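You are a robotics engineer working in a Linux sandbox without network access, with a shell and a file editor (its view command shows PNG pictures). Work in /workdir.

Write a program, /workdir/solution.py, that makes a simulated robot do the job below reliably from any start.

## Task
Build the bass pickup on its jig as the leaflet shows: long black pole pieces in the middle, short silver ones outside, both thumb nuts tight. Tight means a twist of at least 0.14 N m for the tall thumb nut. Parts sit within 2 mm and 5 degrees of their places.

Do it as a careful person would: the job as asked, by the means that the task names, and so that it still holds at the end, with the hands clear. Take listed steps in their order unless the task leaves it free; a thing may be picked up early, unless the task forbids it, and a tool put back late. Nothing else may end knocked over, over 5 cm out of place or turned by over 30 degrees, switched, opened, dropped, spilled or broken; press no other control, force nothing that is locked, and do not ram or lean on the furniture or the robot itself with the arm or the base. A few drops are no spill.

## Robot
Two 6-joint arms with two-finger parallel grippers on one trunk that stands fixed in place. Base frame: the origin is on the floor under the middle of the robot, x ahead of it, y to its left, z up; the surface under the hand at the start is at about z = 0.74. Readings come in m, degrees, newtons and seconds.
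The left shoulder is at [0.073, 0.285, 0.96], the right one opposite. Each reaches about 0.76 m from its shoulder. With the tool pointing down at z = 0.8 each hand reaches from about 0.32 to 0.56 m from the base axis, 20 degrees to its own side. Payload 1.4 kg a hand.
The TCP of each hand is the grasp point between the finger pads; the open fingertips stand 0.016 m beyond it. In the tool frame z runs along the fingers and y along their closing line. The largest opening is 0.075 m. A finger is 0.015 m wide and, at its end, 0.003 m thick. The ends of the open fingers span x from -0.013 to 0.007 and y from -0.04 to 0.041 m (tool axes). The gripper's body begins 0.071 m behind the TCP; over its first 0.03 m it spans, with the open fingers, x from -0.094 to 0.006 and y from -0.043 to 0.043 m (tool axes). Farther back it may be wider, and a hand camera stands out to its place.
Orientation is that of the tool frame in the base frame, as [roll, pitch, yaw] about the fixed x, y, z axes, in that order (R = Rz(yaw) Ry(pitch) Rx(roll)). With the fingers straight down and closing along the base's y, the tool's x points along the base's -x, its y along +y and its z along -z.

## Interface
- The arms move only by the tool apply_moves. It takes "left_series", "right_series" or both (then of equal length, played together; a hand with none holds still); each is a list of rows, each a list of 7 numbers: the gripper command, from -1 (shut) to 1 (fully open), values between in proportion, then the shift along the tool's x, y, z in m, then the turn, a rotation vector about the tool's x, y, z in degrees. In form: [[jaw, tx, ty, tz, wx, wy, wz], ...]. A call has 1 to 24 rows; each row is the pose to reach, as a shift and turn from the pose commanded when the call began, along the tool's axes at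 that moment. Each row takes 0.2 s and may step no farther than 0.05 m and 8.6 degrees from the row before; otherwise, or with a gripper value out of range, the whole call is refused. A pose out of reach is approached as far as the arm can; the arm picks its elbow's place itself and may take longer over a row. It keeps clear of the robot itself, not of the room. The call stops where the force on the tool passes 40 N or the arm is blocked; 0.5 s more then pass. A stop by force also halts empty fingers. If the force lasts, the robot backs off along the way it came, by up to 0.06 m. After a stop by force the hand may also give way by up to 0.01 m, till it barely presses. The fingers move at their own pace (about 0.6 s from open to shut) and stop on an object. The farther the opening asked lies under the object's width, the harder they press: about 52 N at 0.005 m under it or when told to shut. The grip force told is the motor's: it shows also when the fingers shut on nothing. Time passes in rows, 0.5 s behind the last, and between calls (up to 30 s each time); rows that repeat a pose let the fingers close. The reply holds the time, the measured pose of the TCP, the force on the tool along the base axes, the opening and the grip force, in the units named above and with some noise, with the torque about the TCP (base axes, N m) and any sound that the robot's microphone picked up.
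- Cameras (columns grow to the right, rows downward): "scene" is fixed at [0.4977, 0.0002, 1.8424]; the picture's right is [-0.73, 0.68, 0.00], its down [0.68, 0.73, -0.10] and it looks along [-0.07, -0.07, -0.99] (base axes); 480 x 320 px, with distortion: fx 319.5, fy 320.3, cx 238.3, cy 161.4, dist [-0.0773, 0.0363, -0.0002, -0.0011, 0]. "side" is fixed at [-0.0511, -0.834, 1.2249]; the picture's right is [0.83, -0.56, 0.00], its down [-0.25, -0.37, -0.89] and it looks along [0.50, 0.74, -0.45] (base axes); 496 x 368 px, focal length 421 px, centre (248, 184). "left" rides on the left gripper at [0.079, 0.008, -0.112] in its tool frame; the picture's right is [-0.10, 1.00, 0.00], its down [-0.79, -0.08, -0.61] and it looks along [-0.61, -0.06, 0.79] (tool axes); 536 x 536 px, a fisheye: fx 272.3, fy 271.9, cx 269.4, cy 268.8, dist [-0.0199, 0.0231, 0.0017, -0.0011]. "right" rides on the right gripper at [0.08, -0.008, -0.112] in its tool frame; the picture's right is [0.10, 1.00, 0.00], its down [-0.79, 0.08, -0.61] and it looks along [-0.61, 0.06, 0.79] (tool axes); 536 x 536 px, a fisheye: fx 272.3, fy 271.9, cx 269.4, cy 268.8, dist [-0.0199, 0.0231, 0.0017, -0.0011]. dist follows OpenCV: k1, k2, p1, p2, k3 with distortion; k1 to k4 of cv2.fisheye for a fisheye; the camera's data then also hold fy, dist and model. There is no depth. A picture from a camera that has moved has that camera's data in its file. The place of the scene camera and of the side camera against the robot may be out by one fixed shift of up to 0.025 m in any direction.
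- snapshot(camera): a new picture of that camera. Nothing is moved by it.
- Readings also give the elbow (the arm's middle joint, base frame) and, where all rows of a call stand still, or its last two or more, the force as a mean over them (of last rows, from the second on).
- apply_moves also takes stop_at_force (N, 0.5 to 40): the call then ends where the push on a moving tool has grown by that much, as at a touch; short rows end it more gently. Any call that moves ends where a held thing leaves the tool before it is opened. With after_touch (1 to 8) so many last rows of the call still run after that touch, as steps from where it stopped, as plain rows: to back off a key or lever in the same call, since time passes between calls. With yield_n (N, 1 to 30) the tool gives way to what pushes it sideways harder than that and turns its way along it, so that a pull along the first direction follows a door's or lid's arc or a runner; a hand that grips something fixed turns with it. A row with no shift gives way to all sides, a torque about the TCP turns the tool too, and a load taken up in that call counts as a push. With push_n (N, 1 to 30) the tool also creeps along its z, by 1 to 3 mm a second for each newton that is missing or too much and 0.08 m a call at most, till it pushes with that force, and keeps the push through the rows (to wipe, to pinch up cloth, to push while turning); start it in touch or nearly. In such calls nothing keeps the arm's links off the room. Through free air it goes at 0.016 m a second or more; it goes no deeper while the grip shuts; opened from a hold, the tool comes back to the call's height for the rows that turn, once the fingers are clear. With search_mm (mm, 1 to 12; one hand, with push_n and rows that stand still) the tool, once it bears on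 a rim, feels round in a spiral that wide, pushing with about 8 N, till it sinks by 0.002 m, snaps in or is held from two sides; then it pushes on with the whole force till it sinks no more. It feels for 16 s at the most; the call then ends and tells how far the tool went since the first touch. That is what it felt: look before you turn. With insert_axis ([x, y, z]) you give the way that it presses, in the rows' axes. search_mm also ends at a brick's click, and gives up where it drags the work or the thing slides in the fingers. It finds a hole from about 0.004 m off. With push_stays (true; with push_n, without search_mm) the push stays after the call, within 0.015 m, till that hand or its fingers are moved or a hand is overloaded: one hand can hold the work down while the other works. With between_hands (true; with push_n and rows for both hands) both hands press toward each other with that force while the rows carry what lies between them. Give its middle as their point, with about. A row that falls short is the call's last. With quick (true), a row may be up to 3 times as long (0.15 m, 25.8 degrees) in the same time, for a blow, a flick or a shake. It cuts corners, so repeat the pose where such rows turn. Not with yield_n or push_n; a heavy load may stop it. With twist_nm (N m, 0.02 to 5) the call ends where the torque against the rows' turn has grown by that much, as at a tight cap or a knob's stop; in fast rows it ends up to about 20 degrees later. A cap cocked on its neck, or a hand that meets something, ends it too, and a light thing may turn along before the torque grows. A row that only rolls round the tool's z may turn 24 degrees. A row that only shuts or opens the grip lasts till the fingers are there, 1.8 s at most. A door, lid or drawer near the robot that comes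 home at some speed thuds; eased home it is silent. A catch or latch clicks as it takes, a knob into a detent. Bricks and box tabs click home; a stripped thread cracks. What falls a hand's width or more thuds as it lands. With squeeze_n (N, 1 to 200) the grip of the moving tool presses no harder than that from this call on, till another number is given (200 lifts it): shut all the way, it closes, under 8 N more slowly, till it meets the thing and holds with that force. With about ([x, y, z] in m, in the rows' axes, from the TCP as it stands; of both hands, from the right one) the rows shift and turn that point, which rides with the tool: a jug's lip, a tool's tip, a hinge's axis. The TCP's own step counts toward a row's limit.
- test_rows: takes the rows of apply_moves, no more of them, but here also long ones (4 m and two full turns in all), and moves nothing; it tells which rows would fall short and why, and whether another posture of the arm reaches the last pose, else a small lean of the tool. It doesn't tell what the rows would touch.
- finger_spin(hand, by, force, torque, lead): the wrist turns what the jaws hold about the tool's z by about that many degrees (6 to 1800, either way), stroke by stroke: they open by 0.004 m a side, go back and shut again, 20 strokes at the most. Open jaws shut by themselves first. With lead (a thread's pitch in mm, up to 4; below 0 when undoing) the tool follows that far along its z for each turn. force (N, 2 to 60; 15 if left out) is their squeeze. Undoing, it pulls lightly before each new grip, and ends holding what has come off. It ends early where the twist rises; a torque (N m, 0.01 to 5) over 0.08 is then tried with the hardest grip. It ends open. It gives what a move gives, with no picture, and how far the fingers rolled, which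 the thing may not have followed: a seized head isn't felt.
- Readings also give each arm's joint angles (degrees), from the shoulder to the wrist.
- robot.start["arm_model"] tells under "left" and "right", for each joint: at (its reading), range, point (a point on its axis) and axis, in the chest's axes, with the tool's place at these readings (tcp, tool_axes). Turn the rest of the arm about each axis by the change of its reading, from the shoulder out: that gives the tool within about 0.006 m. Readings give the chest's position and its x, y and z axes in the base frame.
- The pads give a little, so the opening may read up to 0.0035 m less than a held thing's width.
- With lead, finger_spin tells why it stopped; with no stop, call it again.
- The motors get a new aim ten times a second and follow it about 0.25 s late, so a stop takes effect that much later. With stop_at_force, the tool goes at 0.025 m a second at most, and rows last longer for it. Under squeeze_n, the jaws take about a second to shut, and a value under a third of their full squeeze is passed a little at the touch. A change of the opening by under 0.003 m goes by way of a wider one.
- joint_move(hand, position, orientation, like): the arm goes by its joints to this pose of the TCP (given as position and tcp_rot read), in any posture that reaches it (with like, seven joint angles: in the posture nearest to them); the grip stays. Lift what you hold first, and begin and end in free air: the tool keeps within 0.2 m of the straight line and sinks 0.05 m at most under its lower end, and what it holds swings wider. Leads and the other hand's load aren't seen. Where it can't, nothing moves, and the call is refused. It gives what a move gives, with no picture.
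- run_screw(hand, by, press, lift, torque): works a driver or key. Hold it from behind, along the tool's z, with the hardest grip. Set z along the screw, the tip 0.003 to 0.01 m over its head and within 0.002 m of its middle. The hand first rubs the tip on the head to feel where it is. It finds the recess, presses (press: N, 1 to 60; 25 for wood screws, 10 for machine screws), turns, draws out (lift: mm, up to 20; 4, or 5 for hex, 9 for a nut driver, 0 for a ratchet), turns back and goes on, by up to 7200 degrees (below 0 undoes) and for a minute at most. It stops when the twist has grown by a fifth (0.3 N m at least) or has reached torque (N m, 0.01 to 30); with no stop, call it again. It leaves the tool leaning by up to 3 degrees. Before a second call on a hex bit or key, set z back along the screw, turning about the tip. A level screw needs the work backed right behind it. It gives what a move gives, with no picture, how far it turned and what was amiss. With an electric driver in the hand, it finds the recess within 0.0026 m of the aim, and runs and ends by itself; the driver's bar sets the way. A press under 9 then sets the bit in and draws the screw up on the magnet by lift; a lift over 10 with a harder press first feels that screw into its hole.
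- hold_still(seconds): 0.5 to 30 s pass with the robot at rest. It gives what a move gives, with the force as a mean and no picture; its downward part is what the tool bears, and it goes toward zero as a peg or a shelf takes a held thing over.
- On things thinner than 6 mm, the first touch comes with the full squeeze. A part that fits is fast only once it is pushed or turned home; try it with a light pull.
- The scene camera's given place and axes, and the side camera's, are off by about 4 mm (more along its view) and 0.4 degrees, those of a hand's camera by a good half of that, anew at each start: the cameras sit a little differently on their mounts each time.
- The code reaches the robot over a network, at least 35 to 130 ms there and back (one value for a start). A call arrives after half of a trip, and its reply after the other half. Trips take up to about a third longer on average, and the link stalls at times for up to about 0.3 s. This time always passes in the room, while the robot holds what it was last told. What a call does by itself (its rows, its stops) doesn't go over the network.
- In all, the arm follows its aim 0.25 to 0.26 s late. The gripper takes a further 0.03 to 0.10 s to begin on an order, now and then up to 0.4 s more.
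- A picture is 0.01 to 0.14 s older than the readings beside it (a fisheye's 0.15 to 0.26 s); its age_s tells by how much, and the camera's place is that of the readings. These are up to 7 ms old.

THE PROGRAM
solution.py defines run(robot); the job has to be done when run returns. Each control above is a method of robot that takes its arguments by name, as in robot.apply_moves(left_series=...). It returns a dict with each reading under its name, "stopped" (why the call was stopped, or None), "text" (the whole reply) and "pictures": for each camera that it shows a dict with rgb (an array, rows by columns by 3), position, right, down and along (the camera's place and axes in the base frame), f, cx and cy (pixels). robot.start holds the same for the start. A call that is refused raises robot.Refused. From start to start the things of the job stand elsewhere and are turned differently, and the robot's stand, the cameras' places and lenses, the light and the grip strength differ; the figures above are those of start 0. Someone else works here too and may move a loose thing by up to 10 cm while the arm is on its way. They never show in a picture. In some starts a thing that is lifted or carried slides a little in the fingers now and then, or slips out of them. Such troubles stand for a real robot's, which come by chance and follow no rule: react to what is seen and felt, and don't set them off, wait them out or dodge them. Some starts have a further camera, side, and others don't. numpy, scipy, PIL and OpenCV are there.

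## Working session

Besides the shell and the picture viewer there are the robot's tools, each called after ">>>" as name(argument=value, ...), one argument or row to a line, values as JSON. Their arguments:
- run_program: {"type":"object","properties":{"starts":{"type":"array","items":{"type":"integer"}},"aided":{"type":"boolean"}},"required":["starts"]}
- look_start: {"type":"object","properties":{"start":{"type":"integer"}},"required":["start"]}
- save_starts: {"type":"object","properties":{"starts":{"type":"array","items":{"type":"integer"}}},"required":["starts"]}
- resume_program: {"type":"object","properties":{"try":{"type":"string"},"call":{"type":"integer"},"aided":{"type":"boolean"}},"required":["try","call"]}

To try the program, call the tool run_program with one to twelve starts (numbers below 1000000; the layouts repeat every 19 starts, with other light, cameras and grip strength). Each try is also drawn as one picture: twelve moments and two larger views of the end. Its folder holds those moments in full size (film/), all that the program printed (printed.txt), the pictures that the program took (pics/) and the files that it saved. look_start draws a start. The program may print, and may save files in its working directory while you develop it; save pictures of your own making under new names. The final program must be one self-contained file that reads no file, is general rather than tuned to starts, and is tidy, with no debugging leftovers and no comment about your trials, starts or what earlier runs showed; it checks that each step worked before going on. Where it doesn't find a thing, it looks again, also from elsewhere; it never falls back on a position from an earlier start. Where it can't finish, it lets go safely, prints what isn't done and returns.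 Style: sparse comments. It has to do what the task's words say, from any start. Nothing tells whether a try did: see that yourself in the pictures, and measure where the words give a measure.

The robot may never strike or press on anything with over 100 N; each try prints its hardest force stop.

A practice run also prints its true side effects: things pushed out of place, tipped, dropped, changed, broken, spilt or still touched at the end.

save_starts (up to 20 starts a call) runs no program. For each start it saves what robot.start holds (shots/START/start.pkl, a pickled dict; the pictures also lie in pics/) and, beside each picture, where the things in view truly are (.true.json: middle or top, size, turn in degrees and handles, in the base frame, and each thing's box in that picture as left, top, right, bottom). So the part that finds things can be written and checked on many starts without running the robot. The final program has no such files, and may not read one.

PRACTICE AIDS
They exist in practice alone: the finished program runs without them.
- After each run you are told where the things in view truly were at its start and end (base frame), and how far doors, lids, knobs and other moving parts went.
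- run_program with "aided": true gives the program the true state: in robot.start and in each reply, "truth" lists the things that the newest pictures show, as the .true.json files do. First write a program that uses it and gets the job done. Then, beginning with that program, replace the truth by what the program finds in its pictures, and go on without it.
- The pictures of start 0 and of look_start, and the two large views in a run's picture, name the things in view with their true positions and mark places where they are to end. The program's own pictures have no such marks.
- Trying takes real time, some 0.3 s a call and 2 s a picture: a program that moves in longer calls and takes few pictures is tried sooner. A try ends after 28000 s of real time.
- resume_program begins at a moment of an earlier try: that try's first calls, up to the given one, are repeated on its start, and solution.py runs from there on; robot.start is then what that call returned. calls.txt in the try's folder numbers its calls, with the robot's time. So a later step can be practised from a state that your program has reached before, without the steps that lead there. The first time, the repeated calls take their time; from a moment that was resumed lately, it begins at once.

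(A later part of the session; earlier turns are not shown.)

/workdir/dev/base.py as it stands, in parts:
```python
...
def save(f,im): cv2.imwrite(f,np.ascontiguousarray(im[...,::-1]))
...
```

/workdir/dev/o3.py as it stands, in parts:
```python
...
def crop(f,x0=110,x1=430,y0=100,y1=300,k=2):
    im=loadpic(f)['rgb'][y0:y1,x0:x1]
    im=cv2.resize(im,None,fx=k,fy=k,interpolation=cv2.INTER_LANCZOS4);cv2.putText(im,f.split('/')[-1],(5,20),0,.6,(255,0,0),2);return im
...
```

View /workdir/runs/034_start239/film.png

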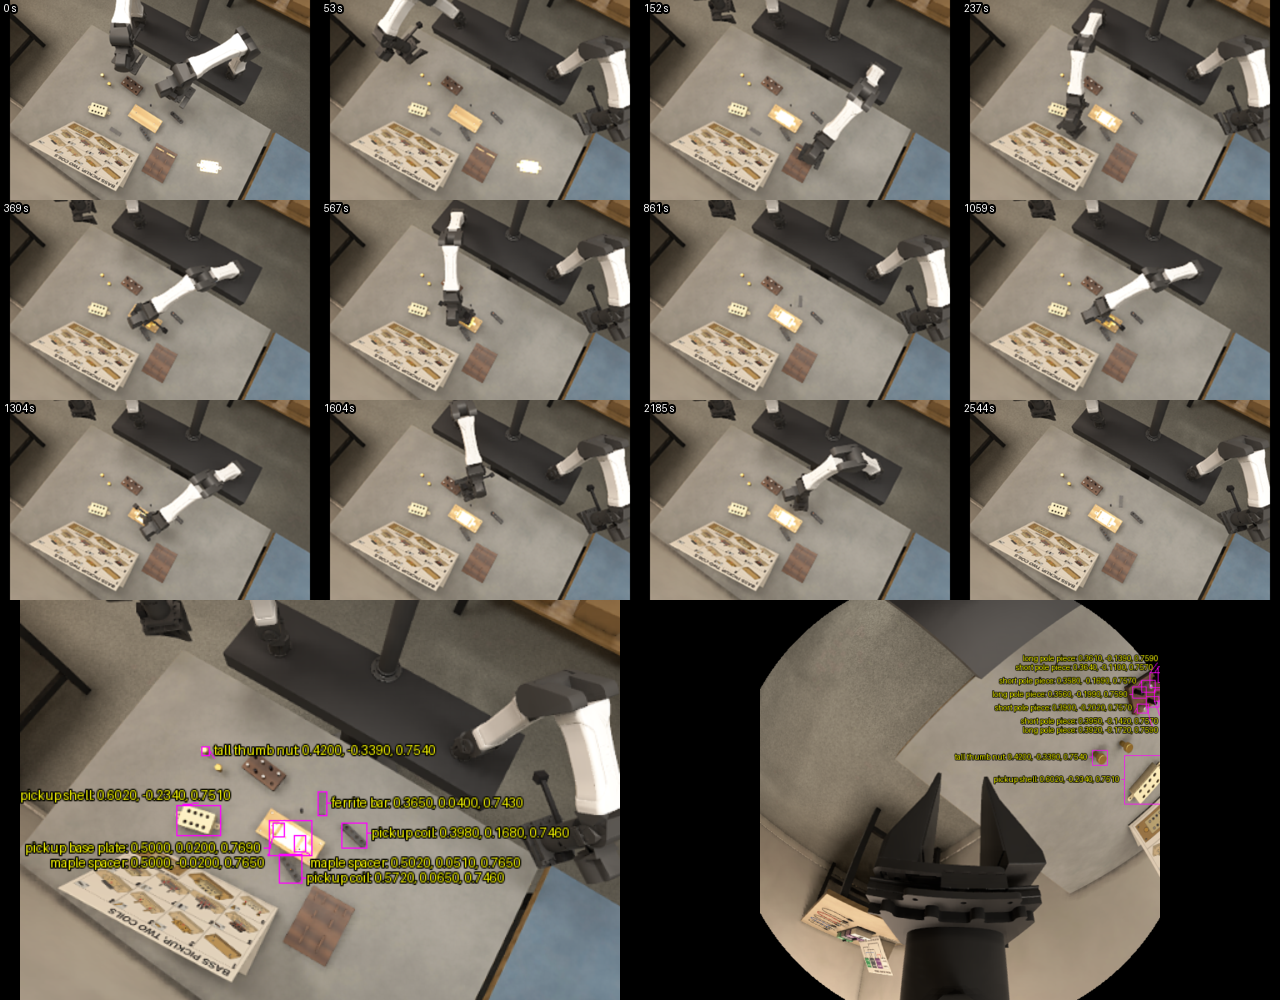

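```bash
cd /workdir; sed -n 1,260p runs/034_start239/calls.txt | cut -c1-150 | grep -v "test_rows" | awk 'NR>60' | head -150; ls runs/034_start239/film
```

```text
61 114.0 s apply_moves
62 114.2 s snapshot
63 118.2 s apply_moves
64 119.0 s joint_move
65 119.2 s snapshot
66 121.0 s apply_moves
67 121.1 s snapshot
68 122.7 s apply_moves
69 122.8 s snapshot
70 124.7 s apply_moves
71 124.8 s snapshot
72 126.8 s apply_moves
73 128.0 s apply_moves
74 129.6 s apply_moves
75 129.8 s snapshot
76 131.5 s apply_moves
77 135.4 s apply_moves
78 136.3 s joint_move
79 136.4 s snapshot
80 138.3 s apply_moves
81 138.5 s snapshot
82 140.1 s apply_moves
83 141.5 s apply_moves
84 141.6 s snapshot
85 143.2 s apply_moves
86 144.5 s apply_moves
87 144.6 s snapshot
88 146.0 s apply_moves
89 147.2 s apply_moves
90 148.5 s apply_moves
91 148.6 s snapshot
92 150.0 s apply_moves
93 150.1 s snapshot
94 151.5 s apply_moves
95 153.4 s apply_moves
96 155.0 s apply_moves
97 155.2 s snapshot
98 159.5 s apply_moves
99 160.3 s joint_move
100 160.5 s snapshot
101 162.2 s apply_moves
102 162.4 s snapshot
103 164.0 s apply_moves
104 164.1 s snapshot
105 165.9 s apply_moves
106 166.0 s snapshot
107 168.2 s apply_moves
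108 169.4 s apply_moves
109 171.0 s apply_moves
110 171.2 s snapshot
111 172.9 s apply_moves
112 177.0 s apply_moves
113 177.8 s joint_move
114 178.0 s snapshot
115 179.9 s apply_moves
116 180.0 s snapshot
117 181.4 s apply_moves
118 183.0 s apply_moves
119 183.2 s snapshot
120 184.5 s apply_moves
121 186.0 s apply_moves
122 187.2 s apply_moves
123 187.3 s snapshot
124 189.3 s apply_moves
125 190.9 s apply_moves
126 191.1 s snapshot
127 195.4 s apply_moves
128 196.4 s joint_move
129 196.5 s snapshot
130 198.3 s apply_moves
131 198.4 s snapshot
132 200.0 s apply_moves
133 200.1 s snapshot
134 201.5 s apply_moves
135 201.6 s snapshot
136 203.2 s apply_moves
137 203.4 s snapshot
138 205.2 s apply_moves
139 206.4 s apply_moves
140 206.5 s snapshot
141 208.4 s apply_moves
142 209.7 s apply_moves
143 211.3 s apply_moves
144 211.5 s snapshot
145 213.2 s apply_moves
146 218.6 s apply_moves
147 223.6 s apply_moves
148 224.4 s joint_move
149 224.6 s snapshot
150 226.7 s apply_moves
151 226.8 s snapshot
152 228.3 s apply_moves
153 230.1 s apply_moves
154 230.2 s snapshot
155 231.7 s apply_moves
156 232.9 s apply_moves
157 233.1 s snapshot
158 235.0 s apply_moves
159 236.6 s apply_moves
160 236.7 s snapshot
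161 240.3 s apply_moves
162 241.1 s joint_move
163 241.2 s snapshot
164 243.0 s apply_moves
165 244.4 s apply_moves
166 245.7 s apply_moves
167 247.1 s apply_moves
168 248.4 s apply_moves
169 250.0 s apply_moves
170 250.1 s snapshot
171 251.9 s apply_moves
172 256.4 s apply_moves
173 261.0 s apply_moves
174 261.9 s joint_move
175 262.0 s snapshot
176 263.9 s apply_moves
177 264.1 s snapshot
178 265.6 s apply_moves
179 265.7 s snapshot
180 267.1 s apply_moves
181 267.2 s snapshot
182 269.6 s apply_moves
183 271.2 s apply_moves
184 271.3 s snapshot
185 273.4 s apply_moves
186 274.2 s joint_move
187 277.2 s apply_moves
188 277.4 s snapshot
189 282.9 s apply_moves
190 287.5 s apply_moves
191 287.7 s snapshot
192 293.6 s apply_moves
193 298.1 s apply_moves
194 298.9 s joint_move
195 299.0 s snapshot
196 301.0 s apply_moves
197 301.1 s snapshot
198 302.7 s apply_moves
199 302.8 s snapshot
200 304.2 s apply_moves
201 304.4 s snapshot
202 306.3 s apply_moves
203 308.2 s apply_moves
204 308.3 s snapshot
205 311.7 s apply_moves
206 312.5 s joint_move
207 312.6 s snapshot
208 314.4 s apply_moves
209 314.6 s snapshot
210 316.2 s apply_moves
00_0s.png
01_53s.png
02_152s.png
03_237s.png
04_369s.png
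05_567s.png
06_861s.png
07_1059s.png
08_1304s.png
09_1604s.png
10_2185s.png
11_2544s.png
```

```bash
cd /workdir/dev; ls; ls src* -d; cat src/i_job.py 2>/dev/null || cat ../src/i_job.py
```

```text
aid.py
b1.py
b2.py
b3.py
b4.py
b5.py
b6.py
base.py
bd.py
bg.py
body.py
body2.pkl
body3.py
body4.py
brief.sh
bz.py
cal.py
d1.py
e1.py
e2.py
e3.py
e30.py
e31.py
e32.py
e33.py
e34.py
e35.py
e36.py
e37.py
e4.py
e5.py
e6.py
e7.py
e_tmp.py
ed.py
fake.py
fake2.py
g1.py
gp.py
gp2.py
gp3.py
hp.py
j1.py
jigposes.pkl
jigposes2.pkl
l1.py
lay
lay.py
layouts.pkl
lib0.py
lint.py
mk.sh
mk_final.sh
mv.py
mv2.py
mv3.py
o1.py
o10.py
o11.py
o12.py
o13.py
o2.py
o3.py
o4.py
o5.py
o6.py
o7.py
o8.py
o9.py
old.py
ov.py
ov2.py
p1.py
p10.py
p11.py
p12.py
p13.py
p14.py
p15.py
p16.py
p17.py
p18.py
p19.py
p2.py
p20.py
p21.py
p22.py
p23.py
p24.py
p25.py
p3.py
p4.py
p5.py
p6.py
p7.py
p8.py
p9.py
pg.py
pl.py
rep.py
rv.py
s1.py
s10.py
s11.py
s12.py
s2.py
s3.py
s4.py
s5.py
s6.py
s7.py
s8.py
s9.py
sall.sh
shapes_p.py
vis.py
x1.py
x2.py
x3.py
x4.py
x5.py
x6.py
x7.py
x8.py
x9.py


# ---------------------------------------------------------------- the job

# Where a part sits on the plate (the plate and the nuts on the jig). Then, in mm: how high over that it first meets its
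# guides, how far it sinks to be on them, under which height it may be let go, and to which it is lowered. Then how well
# it is aimed, in mm and degrees.
Seat = collections.namedtuple("Seat", "kind T entry bite free low aim twist")
SEATS = ([Seat("plate", place(z=JIG_TOP), STUD_TOP - JIG_TOP, 1.8, 4, 0, 0.55, 0.3)]
         + [Seat("spacer", place(x, 0, PLATE_TOP, 90), PIN_TOP - PLATE_TOP, 1.8, 4, 0, 0.5, 1) for x in (39.5, -39.5)]
         + [Seat("bar", place(z=PLATE_TOP), 3.4, 1.6, 1.8, 0, 0.45, 0.6)]
         + [Seat("coil", place(0, y, 7.6), PIN_TOP - 7.6, 1.8, 3, 0, 0.55, 0.5) for y in (-16, 16)]
         + [Seat("long pole", place(*p, PLATE_TOP), 18.6, 1.8, 9, 4, 0.6, 9) for p in INNER]
         + [Seat("short pole", place(*p, PLATE_TOP), 18.6, 1.8, 10, 5.5, 0.6, 9) for p in OUTER]
         + [Seat("shell", place(z=PLATE_TOP), 17.5, 1.8, 3, 0, 0.6, 0.35)]
         + [Seat("nut", place(*p, JIG_TOP + 5.6), STUD_TOP - JIG_TOP - 5.6, 1.8, 7.8, 5.5, 0.6, 9) for p in STUDS])
ASIDE = [(0, 0)] * 3 + [(1.2, 0), (-1.2, 0), (0, 1.2), (0, -1.2), (0, 0),
                        (1.3, 1.3), (-1.3, -1.3), (1.3, -1.3), (-1.3, 1.3)]
MOUTH = np.array([(r * np.cos(a), r * np.sin(a), 18.6) for r in (1.5, 3) for a in np.arange(8) * np.pi / 4]) * MM
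COIL_TOPS = np.array(list(itertools.product((-19, 0, 19), (-22, -10, 10, 22), [20.2]))) * MM
ACROSS_GAP = np.array([[(x, y, 6) for x in np.arange(-39, -28.9, 0.25)] for y in (-8, -6.5, -5, 5, 6.5, 8)]) * MM
BAR_PLAY = 1.2
SHOULDER_JOINT = np.eye(6)[1]
THREAD = 0.8
TIGHT = 0.22
NUT_OPENING = 0.036
PATIENCE = 3600


class Fastener:
    """Screws the nut in the hand down its stud, stroke by stroke. The height is that over its seat, in mm."""

    def __init__(self, job, arm, nut, seat, yaw, height):
        self.job, self.arm, self.hold, self.nut, self.seat, self.height = job, arm, arm.hold, nut, seat, height
        self.low, self.high = self.stroke_range(yaw)
        trace("strokes", self.low, self.high)

    def tool(self, yaw, above=0.0):
        return self.job.jig.T @ self.seat.T @ place(z=self.height + above, yaw=yaw) @ self.hold.G

    def heading(self):
        middle = (self.low + self.high) / 2
        return middle + wrap(yaw_of(inv(self.job.jig.T @ self.seat.T) @ self.arm.T @ inv(self.hold.G)) - middle)

    def stroke_range(self, now):
        """The yaws about now between which the hand can turn the nut."""
        yaws = now + np.arange(-150, 151, 7.5)
        margin = self.arm.margin(np.array([[self.tool(yaw, up) for yaw in yaws] for up in (-self.height, 6)])).min(0)
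        low = high = len(yaws) // 2
        while high - low < 18:
            ahead, behind = margin[low - 1], margin[high + 1]
            if max(ahead, behind) < (3 if high - low < 12 else 12):
                break
            low, high = (low - 1, high) if ahead > behind else (low, high + 1)
        return yaws[low], yaws[high]

    def wind(self, start, end, **options):
        """Turns the held nut clockwise. Gives the reason if the robot stopped."""
        yaws = np.linspace(start, end, int((start - end) / 7.5) + 2)
        rows = self.arm.led([self.tool(yaw, -2) for yaw in yaws], 0.6)
        stopped = self.arm.send(rows, 0.0, **options)
        trace("wind", stopped and stopped[:60], "lag", rows[-1] - self.arm.q, self.torque(), self.arm.width * 1e3)
        return stopped

    def torque(self):
        """The twist that the held nut bears about its axis."""
        moment, force = (self.arm.reply[self.arm.name + key] for key in ("_moment", "_force"))
        return (moment - np.cross(self.arm.T[:3, :3] @ self.hold.pad, force))[2]

    def tighten(self, start):
        """Turns on in small steps while the twist rises. Tells whether the nut is tight."""
        felt = []
        for yaw in start - np.arange(0, 48, 3):
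            if self.wind(yaw, yaw - 3):
                return False
            felt.append(self.torque())
            if len(felt) > 2 and felt[-1] > TIGHT + 0.08 and felt[-2] > TIGHT:
                return True
            if len(felt) > 8 and max(felt[-3:]) < 0.14:
                return False
        return sorted(felt)[-4] > TIGHT

    def swing_back(self):
        """Lets go and turns back, high enough for the fingertips to pass over the shell."""
        arm, now = self.arm, self.heading()
        arm.held = None
        self.nut.put(self.job.jig.pose @ self.seat.T @ place(z=self.height), spread(0.3, 2, 0.7, 0.1), self.job.jig)
        arm.send([arm.angles(self.tool(now, 1))] * 4, NUT_OPENING)
        with contextlib.suppress(Mishap):
            arm.go(*[self.tool(yaw, 9) for yaw in np.linspace(now, self.high, 10)], self.tool(self.high, 1))

    def look(self):
        """Corrects the hand's place and the nut's height. Tells whether the nut is on its stud."""
        quality = self.job.world.observe(self.job.look_at_seat(self.arm, self.seat), self.nut)
        seen = (inv(self.seat.T) @ self.nut.local)[2, 3] / MM
        self.height = max(0.0, self.height + 0.6 * (seen - self.height))
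        trace("nut", quality, seen)
        return quality > 0.25

    def take_again(self):
        """Shuts the fingers on the nut if they get round it. Tells whether they hold it."""
        arm, tool = self.arm, self.tool(self.high, 0.3)
        with contextlib.suppress(Mishap):
            arm.settle(tool, (1.5, 1.5, 1.2, 3, 3, 9), 3)
            trace("round", arm.miss(tool)[0])
            if norm(arm.miss(tool)[0][:3]) < 4:
                arm.shut()
        return arm.fits(self.hold)

    def run(self):
        """Tells whether the nut got tight."""
        gripped, stiff, tight, unseen = True, False, 0, 0
        for stroke in range(70):
            start = self.heading()
            if gripped and stiff:
                stiff = self.tighten(start)
                tight += stiff
            elif gripped:
                stiff = bool(self.wind(start, min(self.low, start - 3), twist_nm=TIGHT))
            self.height = max(0.0, self.height - THREAD * (start - self.heading()) / 360)
            trace("turned", start - self.heading(), self.height, gripped, stiff, tight)
            self.swing_back()
            if stroke % 3 == 0 or stiff or unseen or not gripped:
                unseen = 0 if self.look() else unseen + 1
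            if tight >= (1 if self.height < 2 else 2):
                return True
            if unseen > 1 and not gripped:
                break
            gripped = self.take_again()
        return False


class Job(Bench):

    # ---- taking and laying down

    def look_at(self, arm, thing, tipped=False):
        """A picture of a loose part and of what stands near it. Gives how well the part was seen."""
        view = arm.view()
        for mark in self.world.all("jig", "tray", "rack"):
            if norm(mark.centre - thing.centre) < 0.14:
                quality = self.world.observe(view, mark, *[SLID] * (mark is not self.jig))
                if mark is thing.parent and quality < 0.25 and not thing.fresh:
                    self.lose(mark, mark.centre)
                    raise Mishap("the " + mark.kind + " is not where it was")
        slacks = [] if thing.parent and thing.kind in ROUND else [level_cov(thing.T, 4, 0.2, 0.2, 5)]
        if tipped and thing.kind in LEANING:
            slacks.append(TIPPED)
        return self.world.observe(view, thing, *slacks, least=0.22, gain=0.1)

    def approach(self, thing, grip):
        """Brings the open fingers round the part, watching it on the way down."""
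        arm, style = grip.arm, grip.hold.style
        planned, seen = thing.T, [0.0 if thing.fresh else 0.5]

        def tool(height):
            return raised(off_table(thing.T @ grip.hold.G)[0], height)

        def watch(first=False):
            seen.append(self.look_at(arm, thing, first or tilt_of(thing.T) > 3))
            if len(seen) > 3 and max(seen) < 0.22:
                self.refute(thing)
                raise Mishap("there is no " + thing.kind + " where one seemed to be")
            if seen[-1] < 0.4 * seen[-2] - 0.02:
                self.lose(thing, thing.centre)
                raise Mishap("the " + thing.kind + " is not where it was")
            if (np.abs(untwist(inv(planned) @ thing.T)) > 10 * UNITS).any():
                raise Mishap("the " + thing.kind + " has moved")

        thing.missed += 1
        self.arrive(arm, self.over(arm, tool(55), 0), opening=0.075)
        watch(True)
        arm.line(tool(max(12, thing.shape.high[2] / MM - style.tip + 9)), opening=min(grip.opening + 0.012, 0.075))
        watch()
        across = 1.3 if grip.opening - style.width * MM > 0.008 else 0.8
        arm.settle(tool((arm.T[2, 3] - tool(0)[2, 3]) / MM), (2 * across, 2 * across, 4, 2, 2, 2), 2)
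        arm.line(tool(3), step=10, opening=grip.opening)
        along = 1.0 if thing.kind in ROUND or thing.kind == "plate" else 2.0
        for attempt in range(4):
            watch()
            miss = np.abs(arm.miss(tool(0))[0])
            if attempt and (miss < np.array([along, across, 0.9, 1.2, 1.2, 1.3]) * (1 + 0.35 * attempt)).all():
                break
            arm.settle(tool(0), (along, across, 0.8, 1, 1, 1))
        thing.missed = 0
        trace("grasp", arm.miss(tool(0))[0])

    def grasp(self, thing, grip):
        arm, hold = grip.arm, grip.hold
        thing.put(thing.pose @ grip.like, 0.0, thing.parent)
        self.approach(thing, grip)
        self.emptied.append(thing.centre)
        thing.fresh = False
        arm.shut()
        trace("width", arm.width * 1e3)
        if not arm.fits(hold):
            arm.grip(grip.opening)
            arm.rise(35)
            self.refute(thing)
            raise Mishap("the fingers missed the " + thing.kind)
        self.attach(arm, thing, hold)

    def pick(self, thing, grip):
        arm, holder = grip.arm, thing.parent
        self.grasp(thing, grip)
        arm.rise()
        if holder:
            holder.loosen(spread(1.5, 0, 0, 1.5))
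        self.check_held(arm, arm.view(), *self.slides(arm))

    def attach(self, arm, thing, hold):
        """The closing fingers have drawn the part to their middle."""
        thing.put(thing.pose, 0.0, arm)
        arm.held, arm.hold = thing, hold
        pinch = hold.G @ frame(hold.pad)
        A = adjoint(pinch)
        thing.loosen(A @ sigmas(0.4, 2, 0.3, 2, 1, 0.1 if thing.kind in ROUND else 2) @ A.T)
        self.world.assume(arm.pose.inv() @ thing.pose @ pinch, frame(hold.pad), sigmas(99, 0.25, 99, 0.5, 99, 0.5))

    def check_held(self, arm, view, *slips):
        """Follows the part if it has slipped about the pads in one of these ways."""
        thing = arm.held
        if not arm.fits(arm.hold):
            raise Mishap("the " + thing.kind + " has left the fingers")
        A = adjoint(inv(thing.local) @ frame(arm.hold.pad))
        return self.world.observe(view, thing, *[A @ slip @ A.T for slip in slips], least=0.3, gain=0.13, most=20)

    @staticmethod
    def slides(arm):
        """A carried part may slide down between the pads and swing about them."""
        slip, down = sigmas(0.7, 0.1, 0.7, 0.3, 5, 0.3), arm.T[2, :3] * [1, 0, 1] * 2.5 * MM
        slip[:3, :3] += np.outer(down, down)
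        return slip, slip * 6

    def release(self, arm, opening):
        thing = arm.held
        arm.grip(opening)
        thing.put(thing.pose, spread(0.5, 0.5, 0.5, 0.5))
        arm.held = None

    def lay_down(self, arm, T, opening):
        thing = arm.held
        self.arrive(arm, raised(T, 30) @ inv(thing.local))
        self.check_held(arm, self.with_jig(arm.view()), *self.slides(arm))
        arm.line(raised(T, 5) @ inv(thing.local), step=12)
        arm.settle(raised(T, 3) @ inv(thing.local), (3, 3, 2, 1.2, 1.2, 4))
        arm.line(raised(T, -3) @ inv(thing.local), step=6)
        self.release(arm, opening)
        arm.rise()
        T = frame((*thing.T[:2, 3], T[2, 3]), T[:3, :3])
        thing.put(known(T if thing.kind in ROUND else resting(thing.shape, T)), level_cov(T, 2.5, 0.2, 0.2, 3))
        self.look_at(arm, thing)

    def rake(self, thing, grip, pull, T):
        arm = grip.arm
        self.approach(thing, grip)
        start = thing.T @ grip.hold.G
        thing.put(known(T), spread(9, 0.2, 0.2, 14))
        way = np.linspace(0, 1, int(norm(pull) / 0.003))
        arm.play(arm.led([shifted(start, pull * s - UP * 3 * MM * min(1, 4 * s)) for s in way], 0.85))
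        trace("raked", arm.miss(shifted(start, pull))[0])
        arm.rise()
        arm.rise(opening=0.075)
        if self.look_at(arm, thing) < 0.35:
            self.lose(thing, thing.centre)

    # ---- setting a part in its seat

    def base(self, seat):
        return self.jig if seat.kind in ("plate", "nut") else self.world.all("plate")[0]

    def look_at_seat(self, arm, seat, *slips):
        view = arm.view()
        self.world.observe(view, self.jig)
        kinds = {"bar": "spacer", "coil": "spacer", "nut": "shell"}.get(seat.kind, "coil")
        for thing in self.world.all(kinds, "plate" if seat.kind != "nut" else None):
            if thing.seat:
                self.world.observe(view, thing)
        if arm.held:
            self.check_held(arm, view, *slips)
        return view

    def offset(self, arm, seat, goal):
        """The held part's pose against its seat in the seat's axes, and how each joint changes that."""
        part = arm.held
        D = inv(self.base(seat).T @ goal) @ part.T
        return untwist(D) / UNITS, np.kron(np.eye(2), D[:3, :3]) @ adjoint(inv(part.local)) @ arm.J / UNITS[:, None]

    def guided(self, arm, seat, goal):
        """Whether the held part has gone onto its guides."""
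        x = self.offset(arm, seat, goal)[0]
        rise = abs(x[4]) * DEG * arm.held.shape.high[0] / MM / 2
        return x[2] + rise < seat.entry - seat.bite and norm(x[:2]) < 2.8

    @staticmethod
    def check_swing(arm):
        low, high = SEATING.get(arm.held.kind, (-90, 90))
< truncated lines 423-453 >
...ye(6)[2] * seat.entry, self.guided(arm, seat, goal))
        return self.guided(arm, seat, goal)

    def lower(self, arm, seat, goal):
        """Down the guides. Tells whether the part may be let go."""
        for deeper in (1.5, 4):
            arm.line(self.tool_for(arm, seat, goal, seat.low - deeper), step=5)
            trace("lowered", self.offset(arm, seat, goal)[0])
            if self.offset(arm, seat, goal)[0][2] < seat.free:
                break
        if "pole" not in seat.kind:
            return True
        self.look_at_seat(arm, seat, sigmas(0.2, 0.1, 0.2, 0.1, 12, 0.1))
        x = self.offset(arm, seat, goal)[0]
        trace("down", x)
        return x[2] < seat.entry - 5 and norm(x[:2]) < 3.5 and norm(x[3:5]) < 8

    def feel_depth(self, arm, seat, goal):
        """A round part that does not sink stands on the rim, and that tells how far it is from the camera."""
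        part = arm.held
        if part.kind in ROUND and abs(self.offset(arm, seat, goal)[0][2] - seat.entry) < 8:
            part.loosen(along_sight(part, inv(arm.mount.T) @ part.T, 3))
            over_seat = (self.base(seat).pose @ goal).inv() @ part.pose
            self.world.assume(over_seat, place(z=seat.entry), sigmas(99, 99, 0.5, 99, 99, 99))

    def tool_for(self, arm, seat, goal, height):
        return raised(self.base(seat).T @ goal, height) @ inv(arm.held.local)

    def insert(self, arm, seat, goal):
        self.check_swing(arm)
        self.arrive(arm, self.tool_for(arm, seat, goal, seat.entry + 24))
        self.look_at_seat(arm, seat, *self.slides(arm))
        arm.line(self.tool_for(arm, seat, goal, seat.entry + 7), step=10)
        for aside in ASIDE:
            self.aim(arm, seat, goal, aside)
            if self.tap(arm, seat, goal) and self.lower(arm, seat, goal):
                return
            self.feel_depth(arm, seat, goal)
            x, J = self.offset(arm, seat, goal)
            arm.nudge(SHOULDER_JOINT * max(5, seat.entry + 5 - x[2]) / J[2, 1])
        raise Mishap("the " + seat.kind + " does not go into its seat")

    @staticmethod
    def gap(view, T):
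        """How many mm wide the dark gap is between the spacer and the near end of the bar whose seat is at T."""
        colours = np.median(view.sample(view.lens(apply(inv(view.camera().T) @ T, ACROSS_GAP))), 0)
        shares = colours @ np.linalg.pinv([colours[:5].mean(0), colours[-8:].mean(0)])
        return 0.3 + 0.25 * (1 - shares.sum(1)).sum()

    def centre(self, arm, seat, goal):
        """The bar has play between the spacers. The open fingers round it take it again to slide it to their middle."""
        opening = arm.opening
        for attempt in range(6):
            view = self.look_at_seat(arm, seat)
            T = self.base(seat).T @ goal
            off = self.gap(view, T) - BAR_PLAY
            trace("centre", off)
            if not 0.35 + 0.04 * attempt < abs(off) < 2.2:
                return
            arm.shut()
            arm.settle(shifted(arm.T, -(off + 0.7 * np.sign(off)) * MM * T[:3, 0]), (0.5, 0.6, 0.8, 0.8, 0.8, 0.8), 3)
            arm.grip(opening)

    def sits(self, thing, seat, goal, views):
        """Whether the pictures show the part in its seat rather than near it."""
        base, qualities = self.base(seat), []
        for cov in (spread(0.5, 0.3, 0.2, min(seat.twist, 0.8)), spread(2.5, 4, 4, 3)):
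            with self.world.supposing():
                thing.put(base.pose @ goal, cov, base)
                qualities.append(np.mean([self.world.observe(view, thing, least=0.2) for view in views]))
                moved = (apply(inv(base.T @ goal) @ thing.T, thing.shape.rims[:, :3]) - thing.shape.rims[:, :3]) / MM
        astray = np.abs(moved).max() > 2.8 and moved[:, 2].min() > -1.5
        trace("sits", thing.kind, np.array(qualities), moved.min(0), moved.max(0))
        return qualities[0] > (max(0.25, qualities[1] - 0.12) if astray else 0.2)

    def plugged(self, view, pole, seat):
        """Whether the picture shows a pole in its hole; an empty hole shows the coil's copper."""
        camera, plate = inv(view.camera().T), self.base(seat).T
        others = [t for t in self.world.all("long pole", "short pole") if t.seat and t is not pole]
        screens = view.screens + [(t.shape, camera @ t.T) for t in others]
        colours = []
        for points in (apply(camera @ plate @ seat.T, MOUTH), apply(camera @ plate, COIL_TOPS)):
            for shape, T in screens:
                points = points[~shape.blocks(apply(inv(T), points), inv(T)[:3, 3], 0.8 * MM)]
            if len(points) < 4:
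                return True
            colours.append(np.median(view.sample(view.lens(points)[None])[0], 0).clip(0) + 5)
        red, _, blue = colours[0] / colours[1] + 0.3
        trace("plugged", np.log(colours[0] / colours[1]), float(red / blue))
        return red < 1.85 * blue

    def press_home(self, arm, pole, seat, lead):
        """Presses on the pole with the shut fingertips. Gives how many mm too high they find it, and how they skid."""
        top, R = apply(self.base(seat).T @ seat.T, UP * pole.shape.high[2]), arm.T[:3, :3]
        tip = FINGERTIPS[0] - [1.5 * MM, 0, 0]
        for depth in (6, 14, 24):
            arm.line(raised(frame(top + lead - R @ tip, R), -depth), step=7, opening=0.0)
            height = (apply(arm.T, FINGERTIPS)[:, 2].min() - top[2]) / MM
            skid = (apply(arm.T, tip) - top) * [1, 1, 0]
            trace("pressed", (apply(arm.T, tip) - top) / MM, height)
            if not 1.8 < height < 10 or norm(skid) > 4 * MM:
                break
        arm.line(raised(frame(top - R @ tip, R), 26))
        return height, skid

    def confirm_pole(self, arm, pole, seat, goal):
        base, above, lead = self.base(seat), arm.T, np.zeros(3)
        pole.put(base.pose @ goal, spread(0.4, 0.2, 0.1, 1), base)
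        for attempt in range(3):
            if not self.plugged(self.look_at_seat(arm, seat), pole, seat):
                if not all(self.plugged(view, pole, seat) for view in self.views_of(pole.centre, 0.17)):
                    break
                self.arrive(arm, above, opening=0.03)
                self.look_at_seat(arm, seat)
            height, skid = self.press_home(arm, pole, seat, lead)
            if abs(height) < 3:
                pole.seat = seat
                return
            if attempt == 2 and 3 < height < 10:
                pole.put(base.pose @ raised(goal, height), spread(0.4, 1, 1, 1))
                raise Mishap("the " + seat.kind + " sticks in its hole")
            lead = lead - 0.5 * skid
            arm.grip(0.03)
        self.lose(pole, pole.centre)
        raise Mishap("the " + seat.kind + " is not in its seat")

    def confirm(self, arm, thing, seat, goal):
        if "pole" in seat.kind:
            return self.confirm_pole(arm, thing, seat, goal)
        base = self.base(seat)
        views = [self.look_at_seat(arm, seat)]
        if not self.sits(thing, seat, goal, views):
            views = self.views_of(apply(base.T @ goal, thing.shape.middle), 0.17)
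            if not self.sits(thing, seat, goal, views):
                thing.put(base.pose @ goal, spread(3, 5, 6, 4))
                quality = np.mean([self.world.observe(view, thing, spread(8, 8, 15, 15), least=0.3) for view in views])
                thing.fresh = True
                if quality < 0.35:
                    self.lose(thing, thing.centre)
                raise Mishap("the " + seat.kind + " is not in its seat")
        thing.put(base.pose @ goal, spread(0.4, 0.2, 0.1, min(seat.twist, 0.8)), base)
        self.world.observe(views[-1], thing)
        thing.seat = seat

    # ---- the nuts

    def screw(self, arm, nut, seat, goal, height):
        fastener = Fastener(self, arm, nut, seat, yaw_of(inv(seat.T) @ goal), height)
        tight = fastener.run()
        arm.grip(NUT_OPENING)
        arm.rise(35)
        if not tight:
            self.lose(nut, nut.centre)
            raise Mishap("the nut does not go down its stud")
        nut.seat = seat

    def on_stud(self, nut, seat):
        T = inv(self.jig.T @ seat.T) @ nut.T
        return norm(T[:2, 3]) < 4 * MM and T[2, 3] < seat.entry * MM and tilt_of(T) < 8

    def screw_on(self, nut, seat):
        """Goes on with a nut that is on its stud already."""
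        height = max(0.0, (inv(self.jig.T @ seat.T) @ nut.T)[2, 3] / MM)
        nut.put(self.jig.pose @ seat.T @ place(z=height), spread(0.3, 2, 0.7, 0.1))
        grips = Planner(self.world, self.arms, nut).grips(nut.T, True, 1)
        if not grips:
            raise Failure("the nut on its stud is out of reach")
        grip = cheapest(grips)
        self.grasp(nut, grip)
        self.screw(grip.arm, nut, seat, seat.T @ grip.like, height)

    # ---- the whole

    def choose(self, seat, planners):
        """A part for the seat and a way for it, with the place where it is laid down if it needs a new grip."""
        goal, options = raised(self.base(seat).T @ seat.T, seat.low), []
        for thing, planner in planners:
            way = planner.direct(thing.T, goal)
            if way:
                options.append((way.cost, thing, way, None))
        for thing, planner in planners:
            staged = min([option[0] for option in options] + [9]) > 4.5 and planner.staged(thing.T, goal)
            if staged:
                options.append((staged[0] + 2.5, thing, *staged[1:]))
        for thing, planner in planners:
            relaid = not options and tilt_of(thing.T) > 45 and thing.kind in LYING and planner.relaid(thing.T, goal)
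            if relaid:
                options.append((relaid[0] + 5, thing, *relaid[1:]))
        return cheapest(options, (np.inf, None, None, None))

    def advance(self, seat):
        """Brings a part into the seat, or to a better place for that."""
        things = self.find(seat.kind)
        for thing in things:
            if seat.kind == "nut" and self.on_stud(thing, seat):
                return self.screw_on(thing, seat)
        planners = [(thing, Planner(self.world, self.arms, thing)) for thing in things]
        cost, thing, way, via = self.choose(seat, planners)
        for far, planner in planners if cost > 11 and seat.kind in RAKED else ():
            raked = planner.raked(far.T)
            if raked and (not way or raked[0].cost < way.take.cost - 1):
                trace("rake", far, raked[0].arm, raked[0].cost, raked[1] * 1e3, raked[2][:2, 3] * 1e3, yaw_of(raked[2]))
                return self.rake(far, *raked)
        if not way:
            return self.make_room(planners[0][0])
        trace("way", thing, way.take, way.put, via is not None and (via[:2, 3], yaw_of(via)))
        if via is not None:
            return self.move(thing, way, via)
        self.pick(thing, way.take)
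        arm, goal = way.put.arm, seat.T @ way.put.like
        self.insert(arm, seat, goal)
        if seat.kind == "nut":
            return self.screw(arm, thing, seat, goal, seat.entry - 3)
        self.release(arm, way.put.opening)
        if seat.kind == "bar":
            self.centre(arm, seat, goal)
        arm.rise()
        self.confirm(arm, thing, seat, goal)

    def make_room(self, thing):
        """Sets a pole aside that stands in the way of the fingers."""
        for pole in sorted(self.loose("short pole"), key=lambda pole: norm(pole.centre - thing.centre)):
            if pole is not thing and "pole" in thing.kind and norm(pole.centre - thing.centre) < 0.04:
                seat = next(seat for seat in SEATS if seat.kind == pole.kind and not self.filled(seat))
                goal = raised(self.base(seat).T @ seat.T, seat.low)
                staged = Planner(self.world, self.arms, pole).staged(pole.T, goal)
                if staged:
                    return self.move(pole, *staged[1:])
        self.refute(thing)
        raise Mishap("no " + thing.kind + " can be taken")

    def move(self, thing, way, T):
        self.pick(thing, way.take)
        self.lay_down(way.put.arm, T @ way.put.like, way.put.opening)
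        if way.put.hold.style.upside_down:
            self.lose(thing, thing.centre)

    def recover(self):
        """Leaves both hands empty and above the things."""
        for arm in self.arms:
            if arm.held and not arm.fits(arm.hold):
                self.lose(arm.held, arm.T[:3, 3])
                arm.held = None
            if arm.T[2, 3] < TRAVEL - 0.02:
                arm.rise()
            if arm.held:
                self.lay_aside(arm)

    def lay_aside(self, arm):
        """Lays the held part on the table nearby: upright if the grip allows it, else on its side, else as it hangs."""
        part, opening = arm.held, min(arm.width + 0.012, 0.075)
        planner = Planner(self.world, [arm], part)
        for rest in (np.eye(4), LYING.get(part.kind, np.eye(4)), resting(part.shape, frame(R=part.T[:3, :3]), 0)):
            places, cost = planner.free_places(rest, 0.035)
            places = (places[:, None] @ planner.likes).reshape(-1, 4, 4)
            tools = places @ inv(part.local)
            distance = np.linalg.norm((tools - arm.T)[:, :3, 3], axis=1)
            cost = np.repeat(cost, len(planner.likes)) + effort(arm, tools) + 3 * distance
            for v in np.argsort(cost)[:200]:
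                if cost[v] < np.inf and planner.room(off_table(tools[v])[0], opening / MM, raised(places[v], -99)) > 0:
                    return self.lay_down(arm, places[v], opening)
        raise Mishap("there is no place for the " + part.kind)

    def filled(self, seat):
        return any(thing.seat is seat for thing in self.world.things)

    def fill(self, seat):
        for _ in range(15):
            try:
                self.recover()
                self.advance(seat)
            except Mishap as mishap:
                print("trying again:", mishap)
                trace("MISHAP", mishap)
                for arm in self.arms:
                    arm.troubles.append((arm.ideal(arm.T), 1))
            if self.filled(seat):
                return
            if max(arm.reply["time_s"] for arm in self.arms) > PATIENCE:
                break
        raise Failure("the " + seat.kind + " could not be put in")

    def leave(self):
        """Puts down what the hands hold and takes them out of the way."""
        for _ in range(3):
            with contextlib.suppress(Mishap):
                self.recover()
        for arm in self.arms:
            with contextlib.suppress(Mishap):
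                arm.grip(0.075 if arm.held else arm.opening)
                self.park(arm)


def run(robot):
    job = Job(robot)
    try:
        job.survey()
        for seat in SEATS:
            job.fill(seat)
    except (Failure, Mishap) as failure:
        print("giving up:", failure)
    job.leave()
    left = [seat.kind for seat in SEATS if not job.filled(seat)]
    print("not done: " + ", ".join(left) if left else "the pickup is built and both nuts are tight")ls: cannot access 'src*': No such file or directory
```

```bash
cd /workdir; ls runs/034_start239/pics | grep png | sort -n | sed -n 20,70p | tr '\n' ' '; cat runs/034_start239/pics/097_left.json | head -c 600; echo; cat dev/mk.sh dev/mk_final.sh; cat dev/x4.py; cat dev/rep.py | head -60
```

```text
044_right.png 050_left.png 052_left.png 056_left.png 064_left.png 070_left.png 073_left.png 077_left.png 081_left.png 083_left.png 085_left.png 087_left.png 092_left.png 097_left.png 099_left.png 102_left.png 106_left.png 110_left.png 112_left.png 117_left.png 121_left.png 123_left.png 125_left.png 127_left.png 132_left.png 136_left.png 139_left.png 142_left.png 146_left.png 150_left.png 153_left.png 155_left.png 157_left.png 160_left.png 162_left.png 165_left.png 169_left.png 175_right.png 178_right.png 181_right.png 184_right.png 188_right.png 191_right.png 199_right.png 204_left.png 207_left.png 209_left.png 211_left.png 214_left.png 218_left.png 222_right.png {"position": [0.4642, 0.2461, 0.8813], "right": [0.0115, 0.9999, -0.0036], "down": [0.3992, -0.0012, 0.9169], "along": [0.9168, -0.012, -0.3991], "f": 272.3, "cx": 269.4, "cy": 268.8, "fy": 271.9, "dist": [-0.0199, 0.0231, 0.0017, -0.0011], "model": "fisheye", "age_s": 0.211}
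#!/bin/bash
cd /workdir; cat src/*.py dev/aid.py dev/$1 > solution.py; python3 -m py_compile solution.py
#!/bin/bash
cd /workdir; cat src/*.py | grep -vE '^ *trace\(' > solution.py; python3 -m py_compile solution.py; grep -n "trace" solution.py; python3 -m pyflakes solution.py 2>/dev/null; wc solution.py
_fill, _survey = Job.fill, Job.survey
def fill(job, seat):
    i = [k for k, x in enumerate(SEATS) if x is seat][0]; checkpoint(job, i); _fill(job, seat); trace('DONE', i, seat.kind, round(job.arms[0].reply['time_s']), round(time.time() - T0))
def survey(job):
    QUIET[0] = True; (fake_survey if 'fake_survey' in globals() else _survey)(job); QUIET[0] = False; trace('surveyed', job.world.things); keep_layout(job)
Job.fill, Job.survey = fill, survey
LIMIT[:] = 12, 9000
run = guarded(run)
# replays recorded replies: from rep import *; robot=Replay(dir)
import pickle,os,sys,glob,time,json,numpy as np
G={'__name__':'sol'};exec(open('/workdir/solution.py').read(),G);globals().update({k:v for k,v in G.items() if not k.startswith('__')})
def records(run):
    d=glob.glob('/workdir/runs/'+run)[0]
    return pickle.load(open(d+'/start.pkl','rb')),[pickle.load(open(f,'rb')) for f in sorted(glob.glob(d+'/rec/*.pkl'))]
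class Stub:
    def __init__(s,start): s.start=start
def replay_views(run):
    """yields (job, arm, view) for each hand picture"""
    start,rec=records(run);job=Job(Stub(start))
    for arm in job.arms: arm.find_mount(arm.view(start['pictures'][arm.name]))
    for name,r in rec:
        if name!='snapshot':
            for arm in job.arms:
                q=np.array(r[arm.name+'_joint angles'])[[0,1,3,4,5,6]]
                if np.abs(q-arm.q).max()>0.3: arm.take(r)
        else:
            for arm in job.arms:
                if arm.name in r['pictures']: yield job,arm,arm.view(r['pictures'][arm.name])
def truths(run):
    start,rec=records(run);L=list(start['truth'])
    for name,r in rec: L+=r.get('truth') or []
    return list({(t['name'],tuple(np.round(t['centre'],2))):t for t in L}.values())
```

```bash
cd /workdir; python3 -c "
from PIL import Image, ImageDraw
ns='106 110 112 117 121 123 125 127 132 136 139 142 146 150 153 155 157 160 162 165'.split()
W=Image.new('RGB',(5*400,4*400))
for i,n in enumerate(ns):
    im=Image.open(f'runs/034_start239/pics/{n}_left.png').crop((138,110,398,370)).resize((400,400),Image.LANCZOS)
    ImageDraw.Draw(im).text((4,4),n,fill=(255,0,0))
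    W.paste(im,(i%5*400,i//5*400))
W.save('/tmp/m239.png')"
```

```text
(no output)
```

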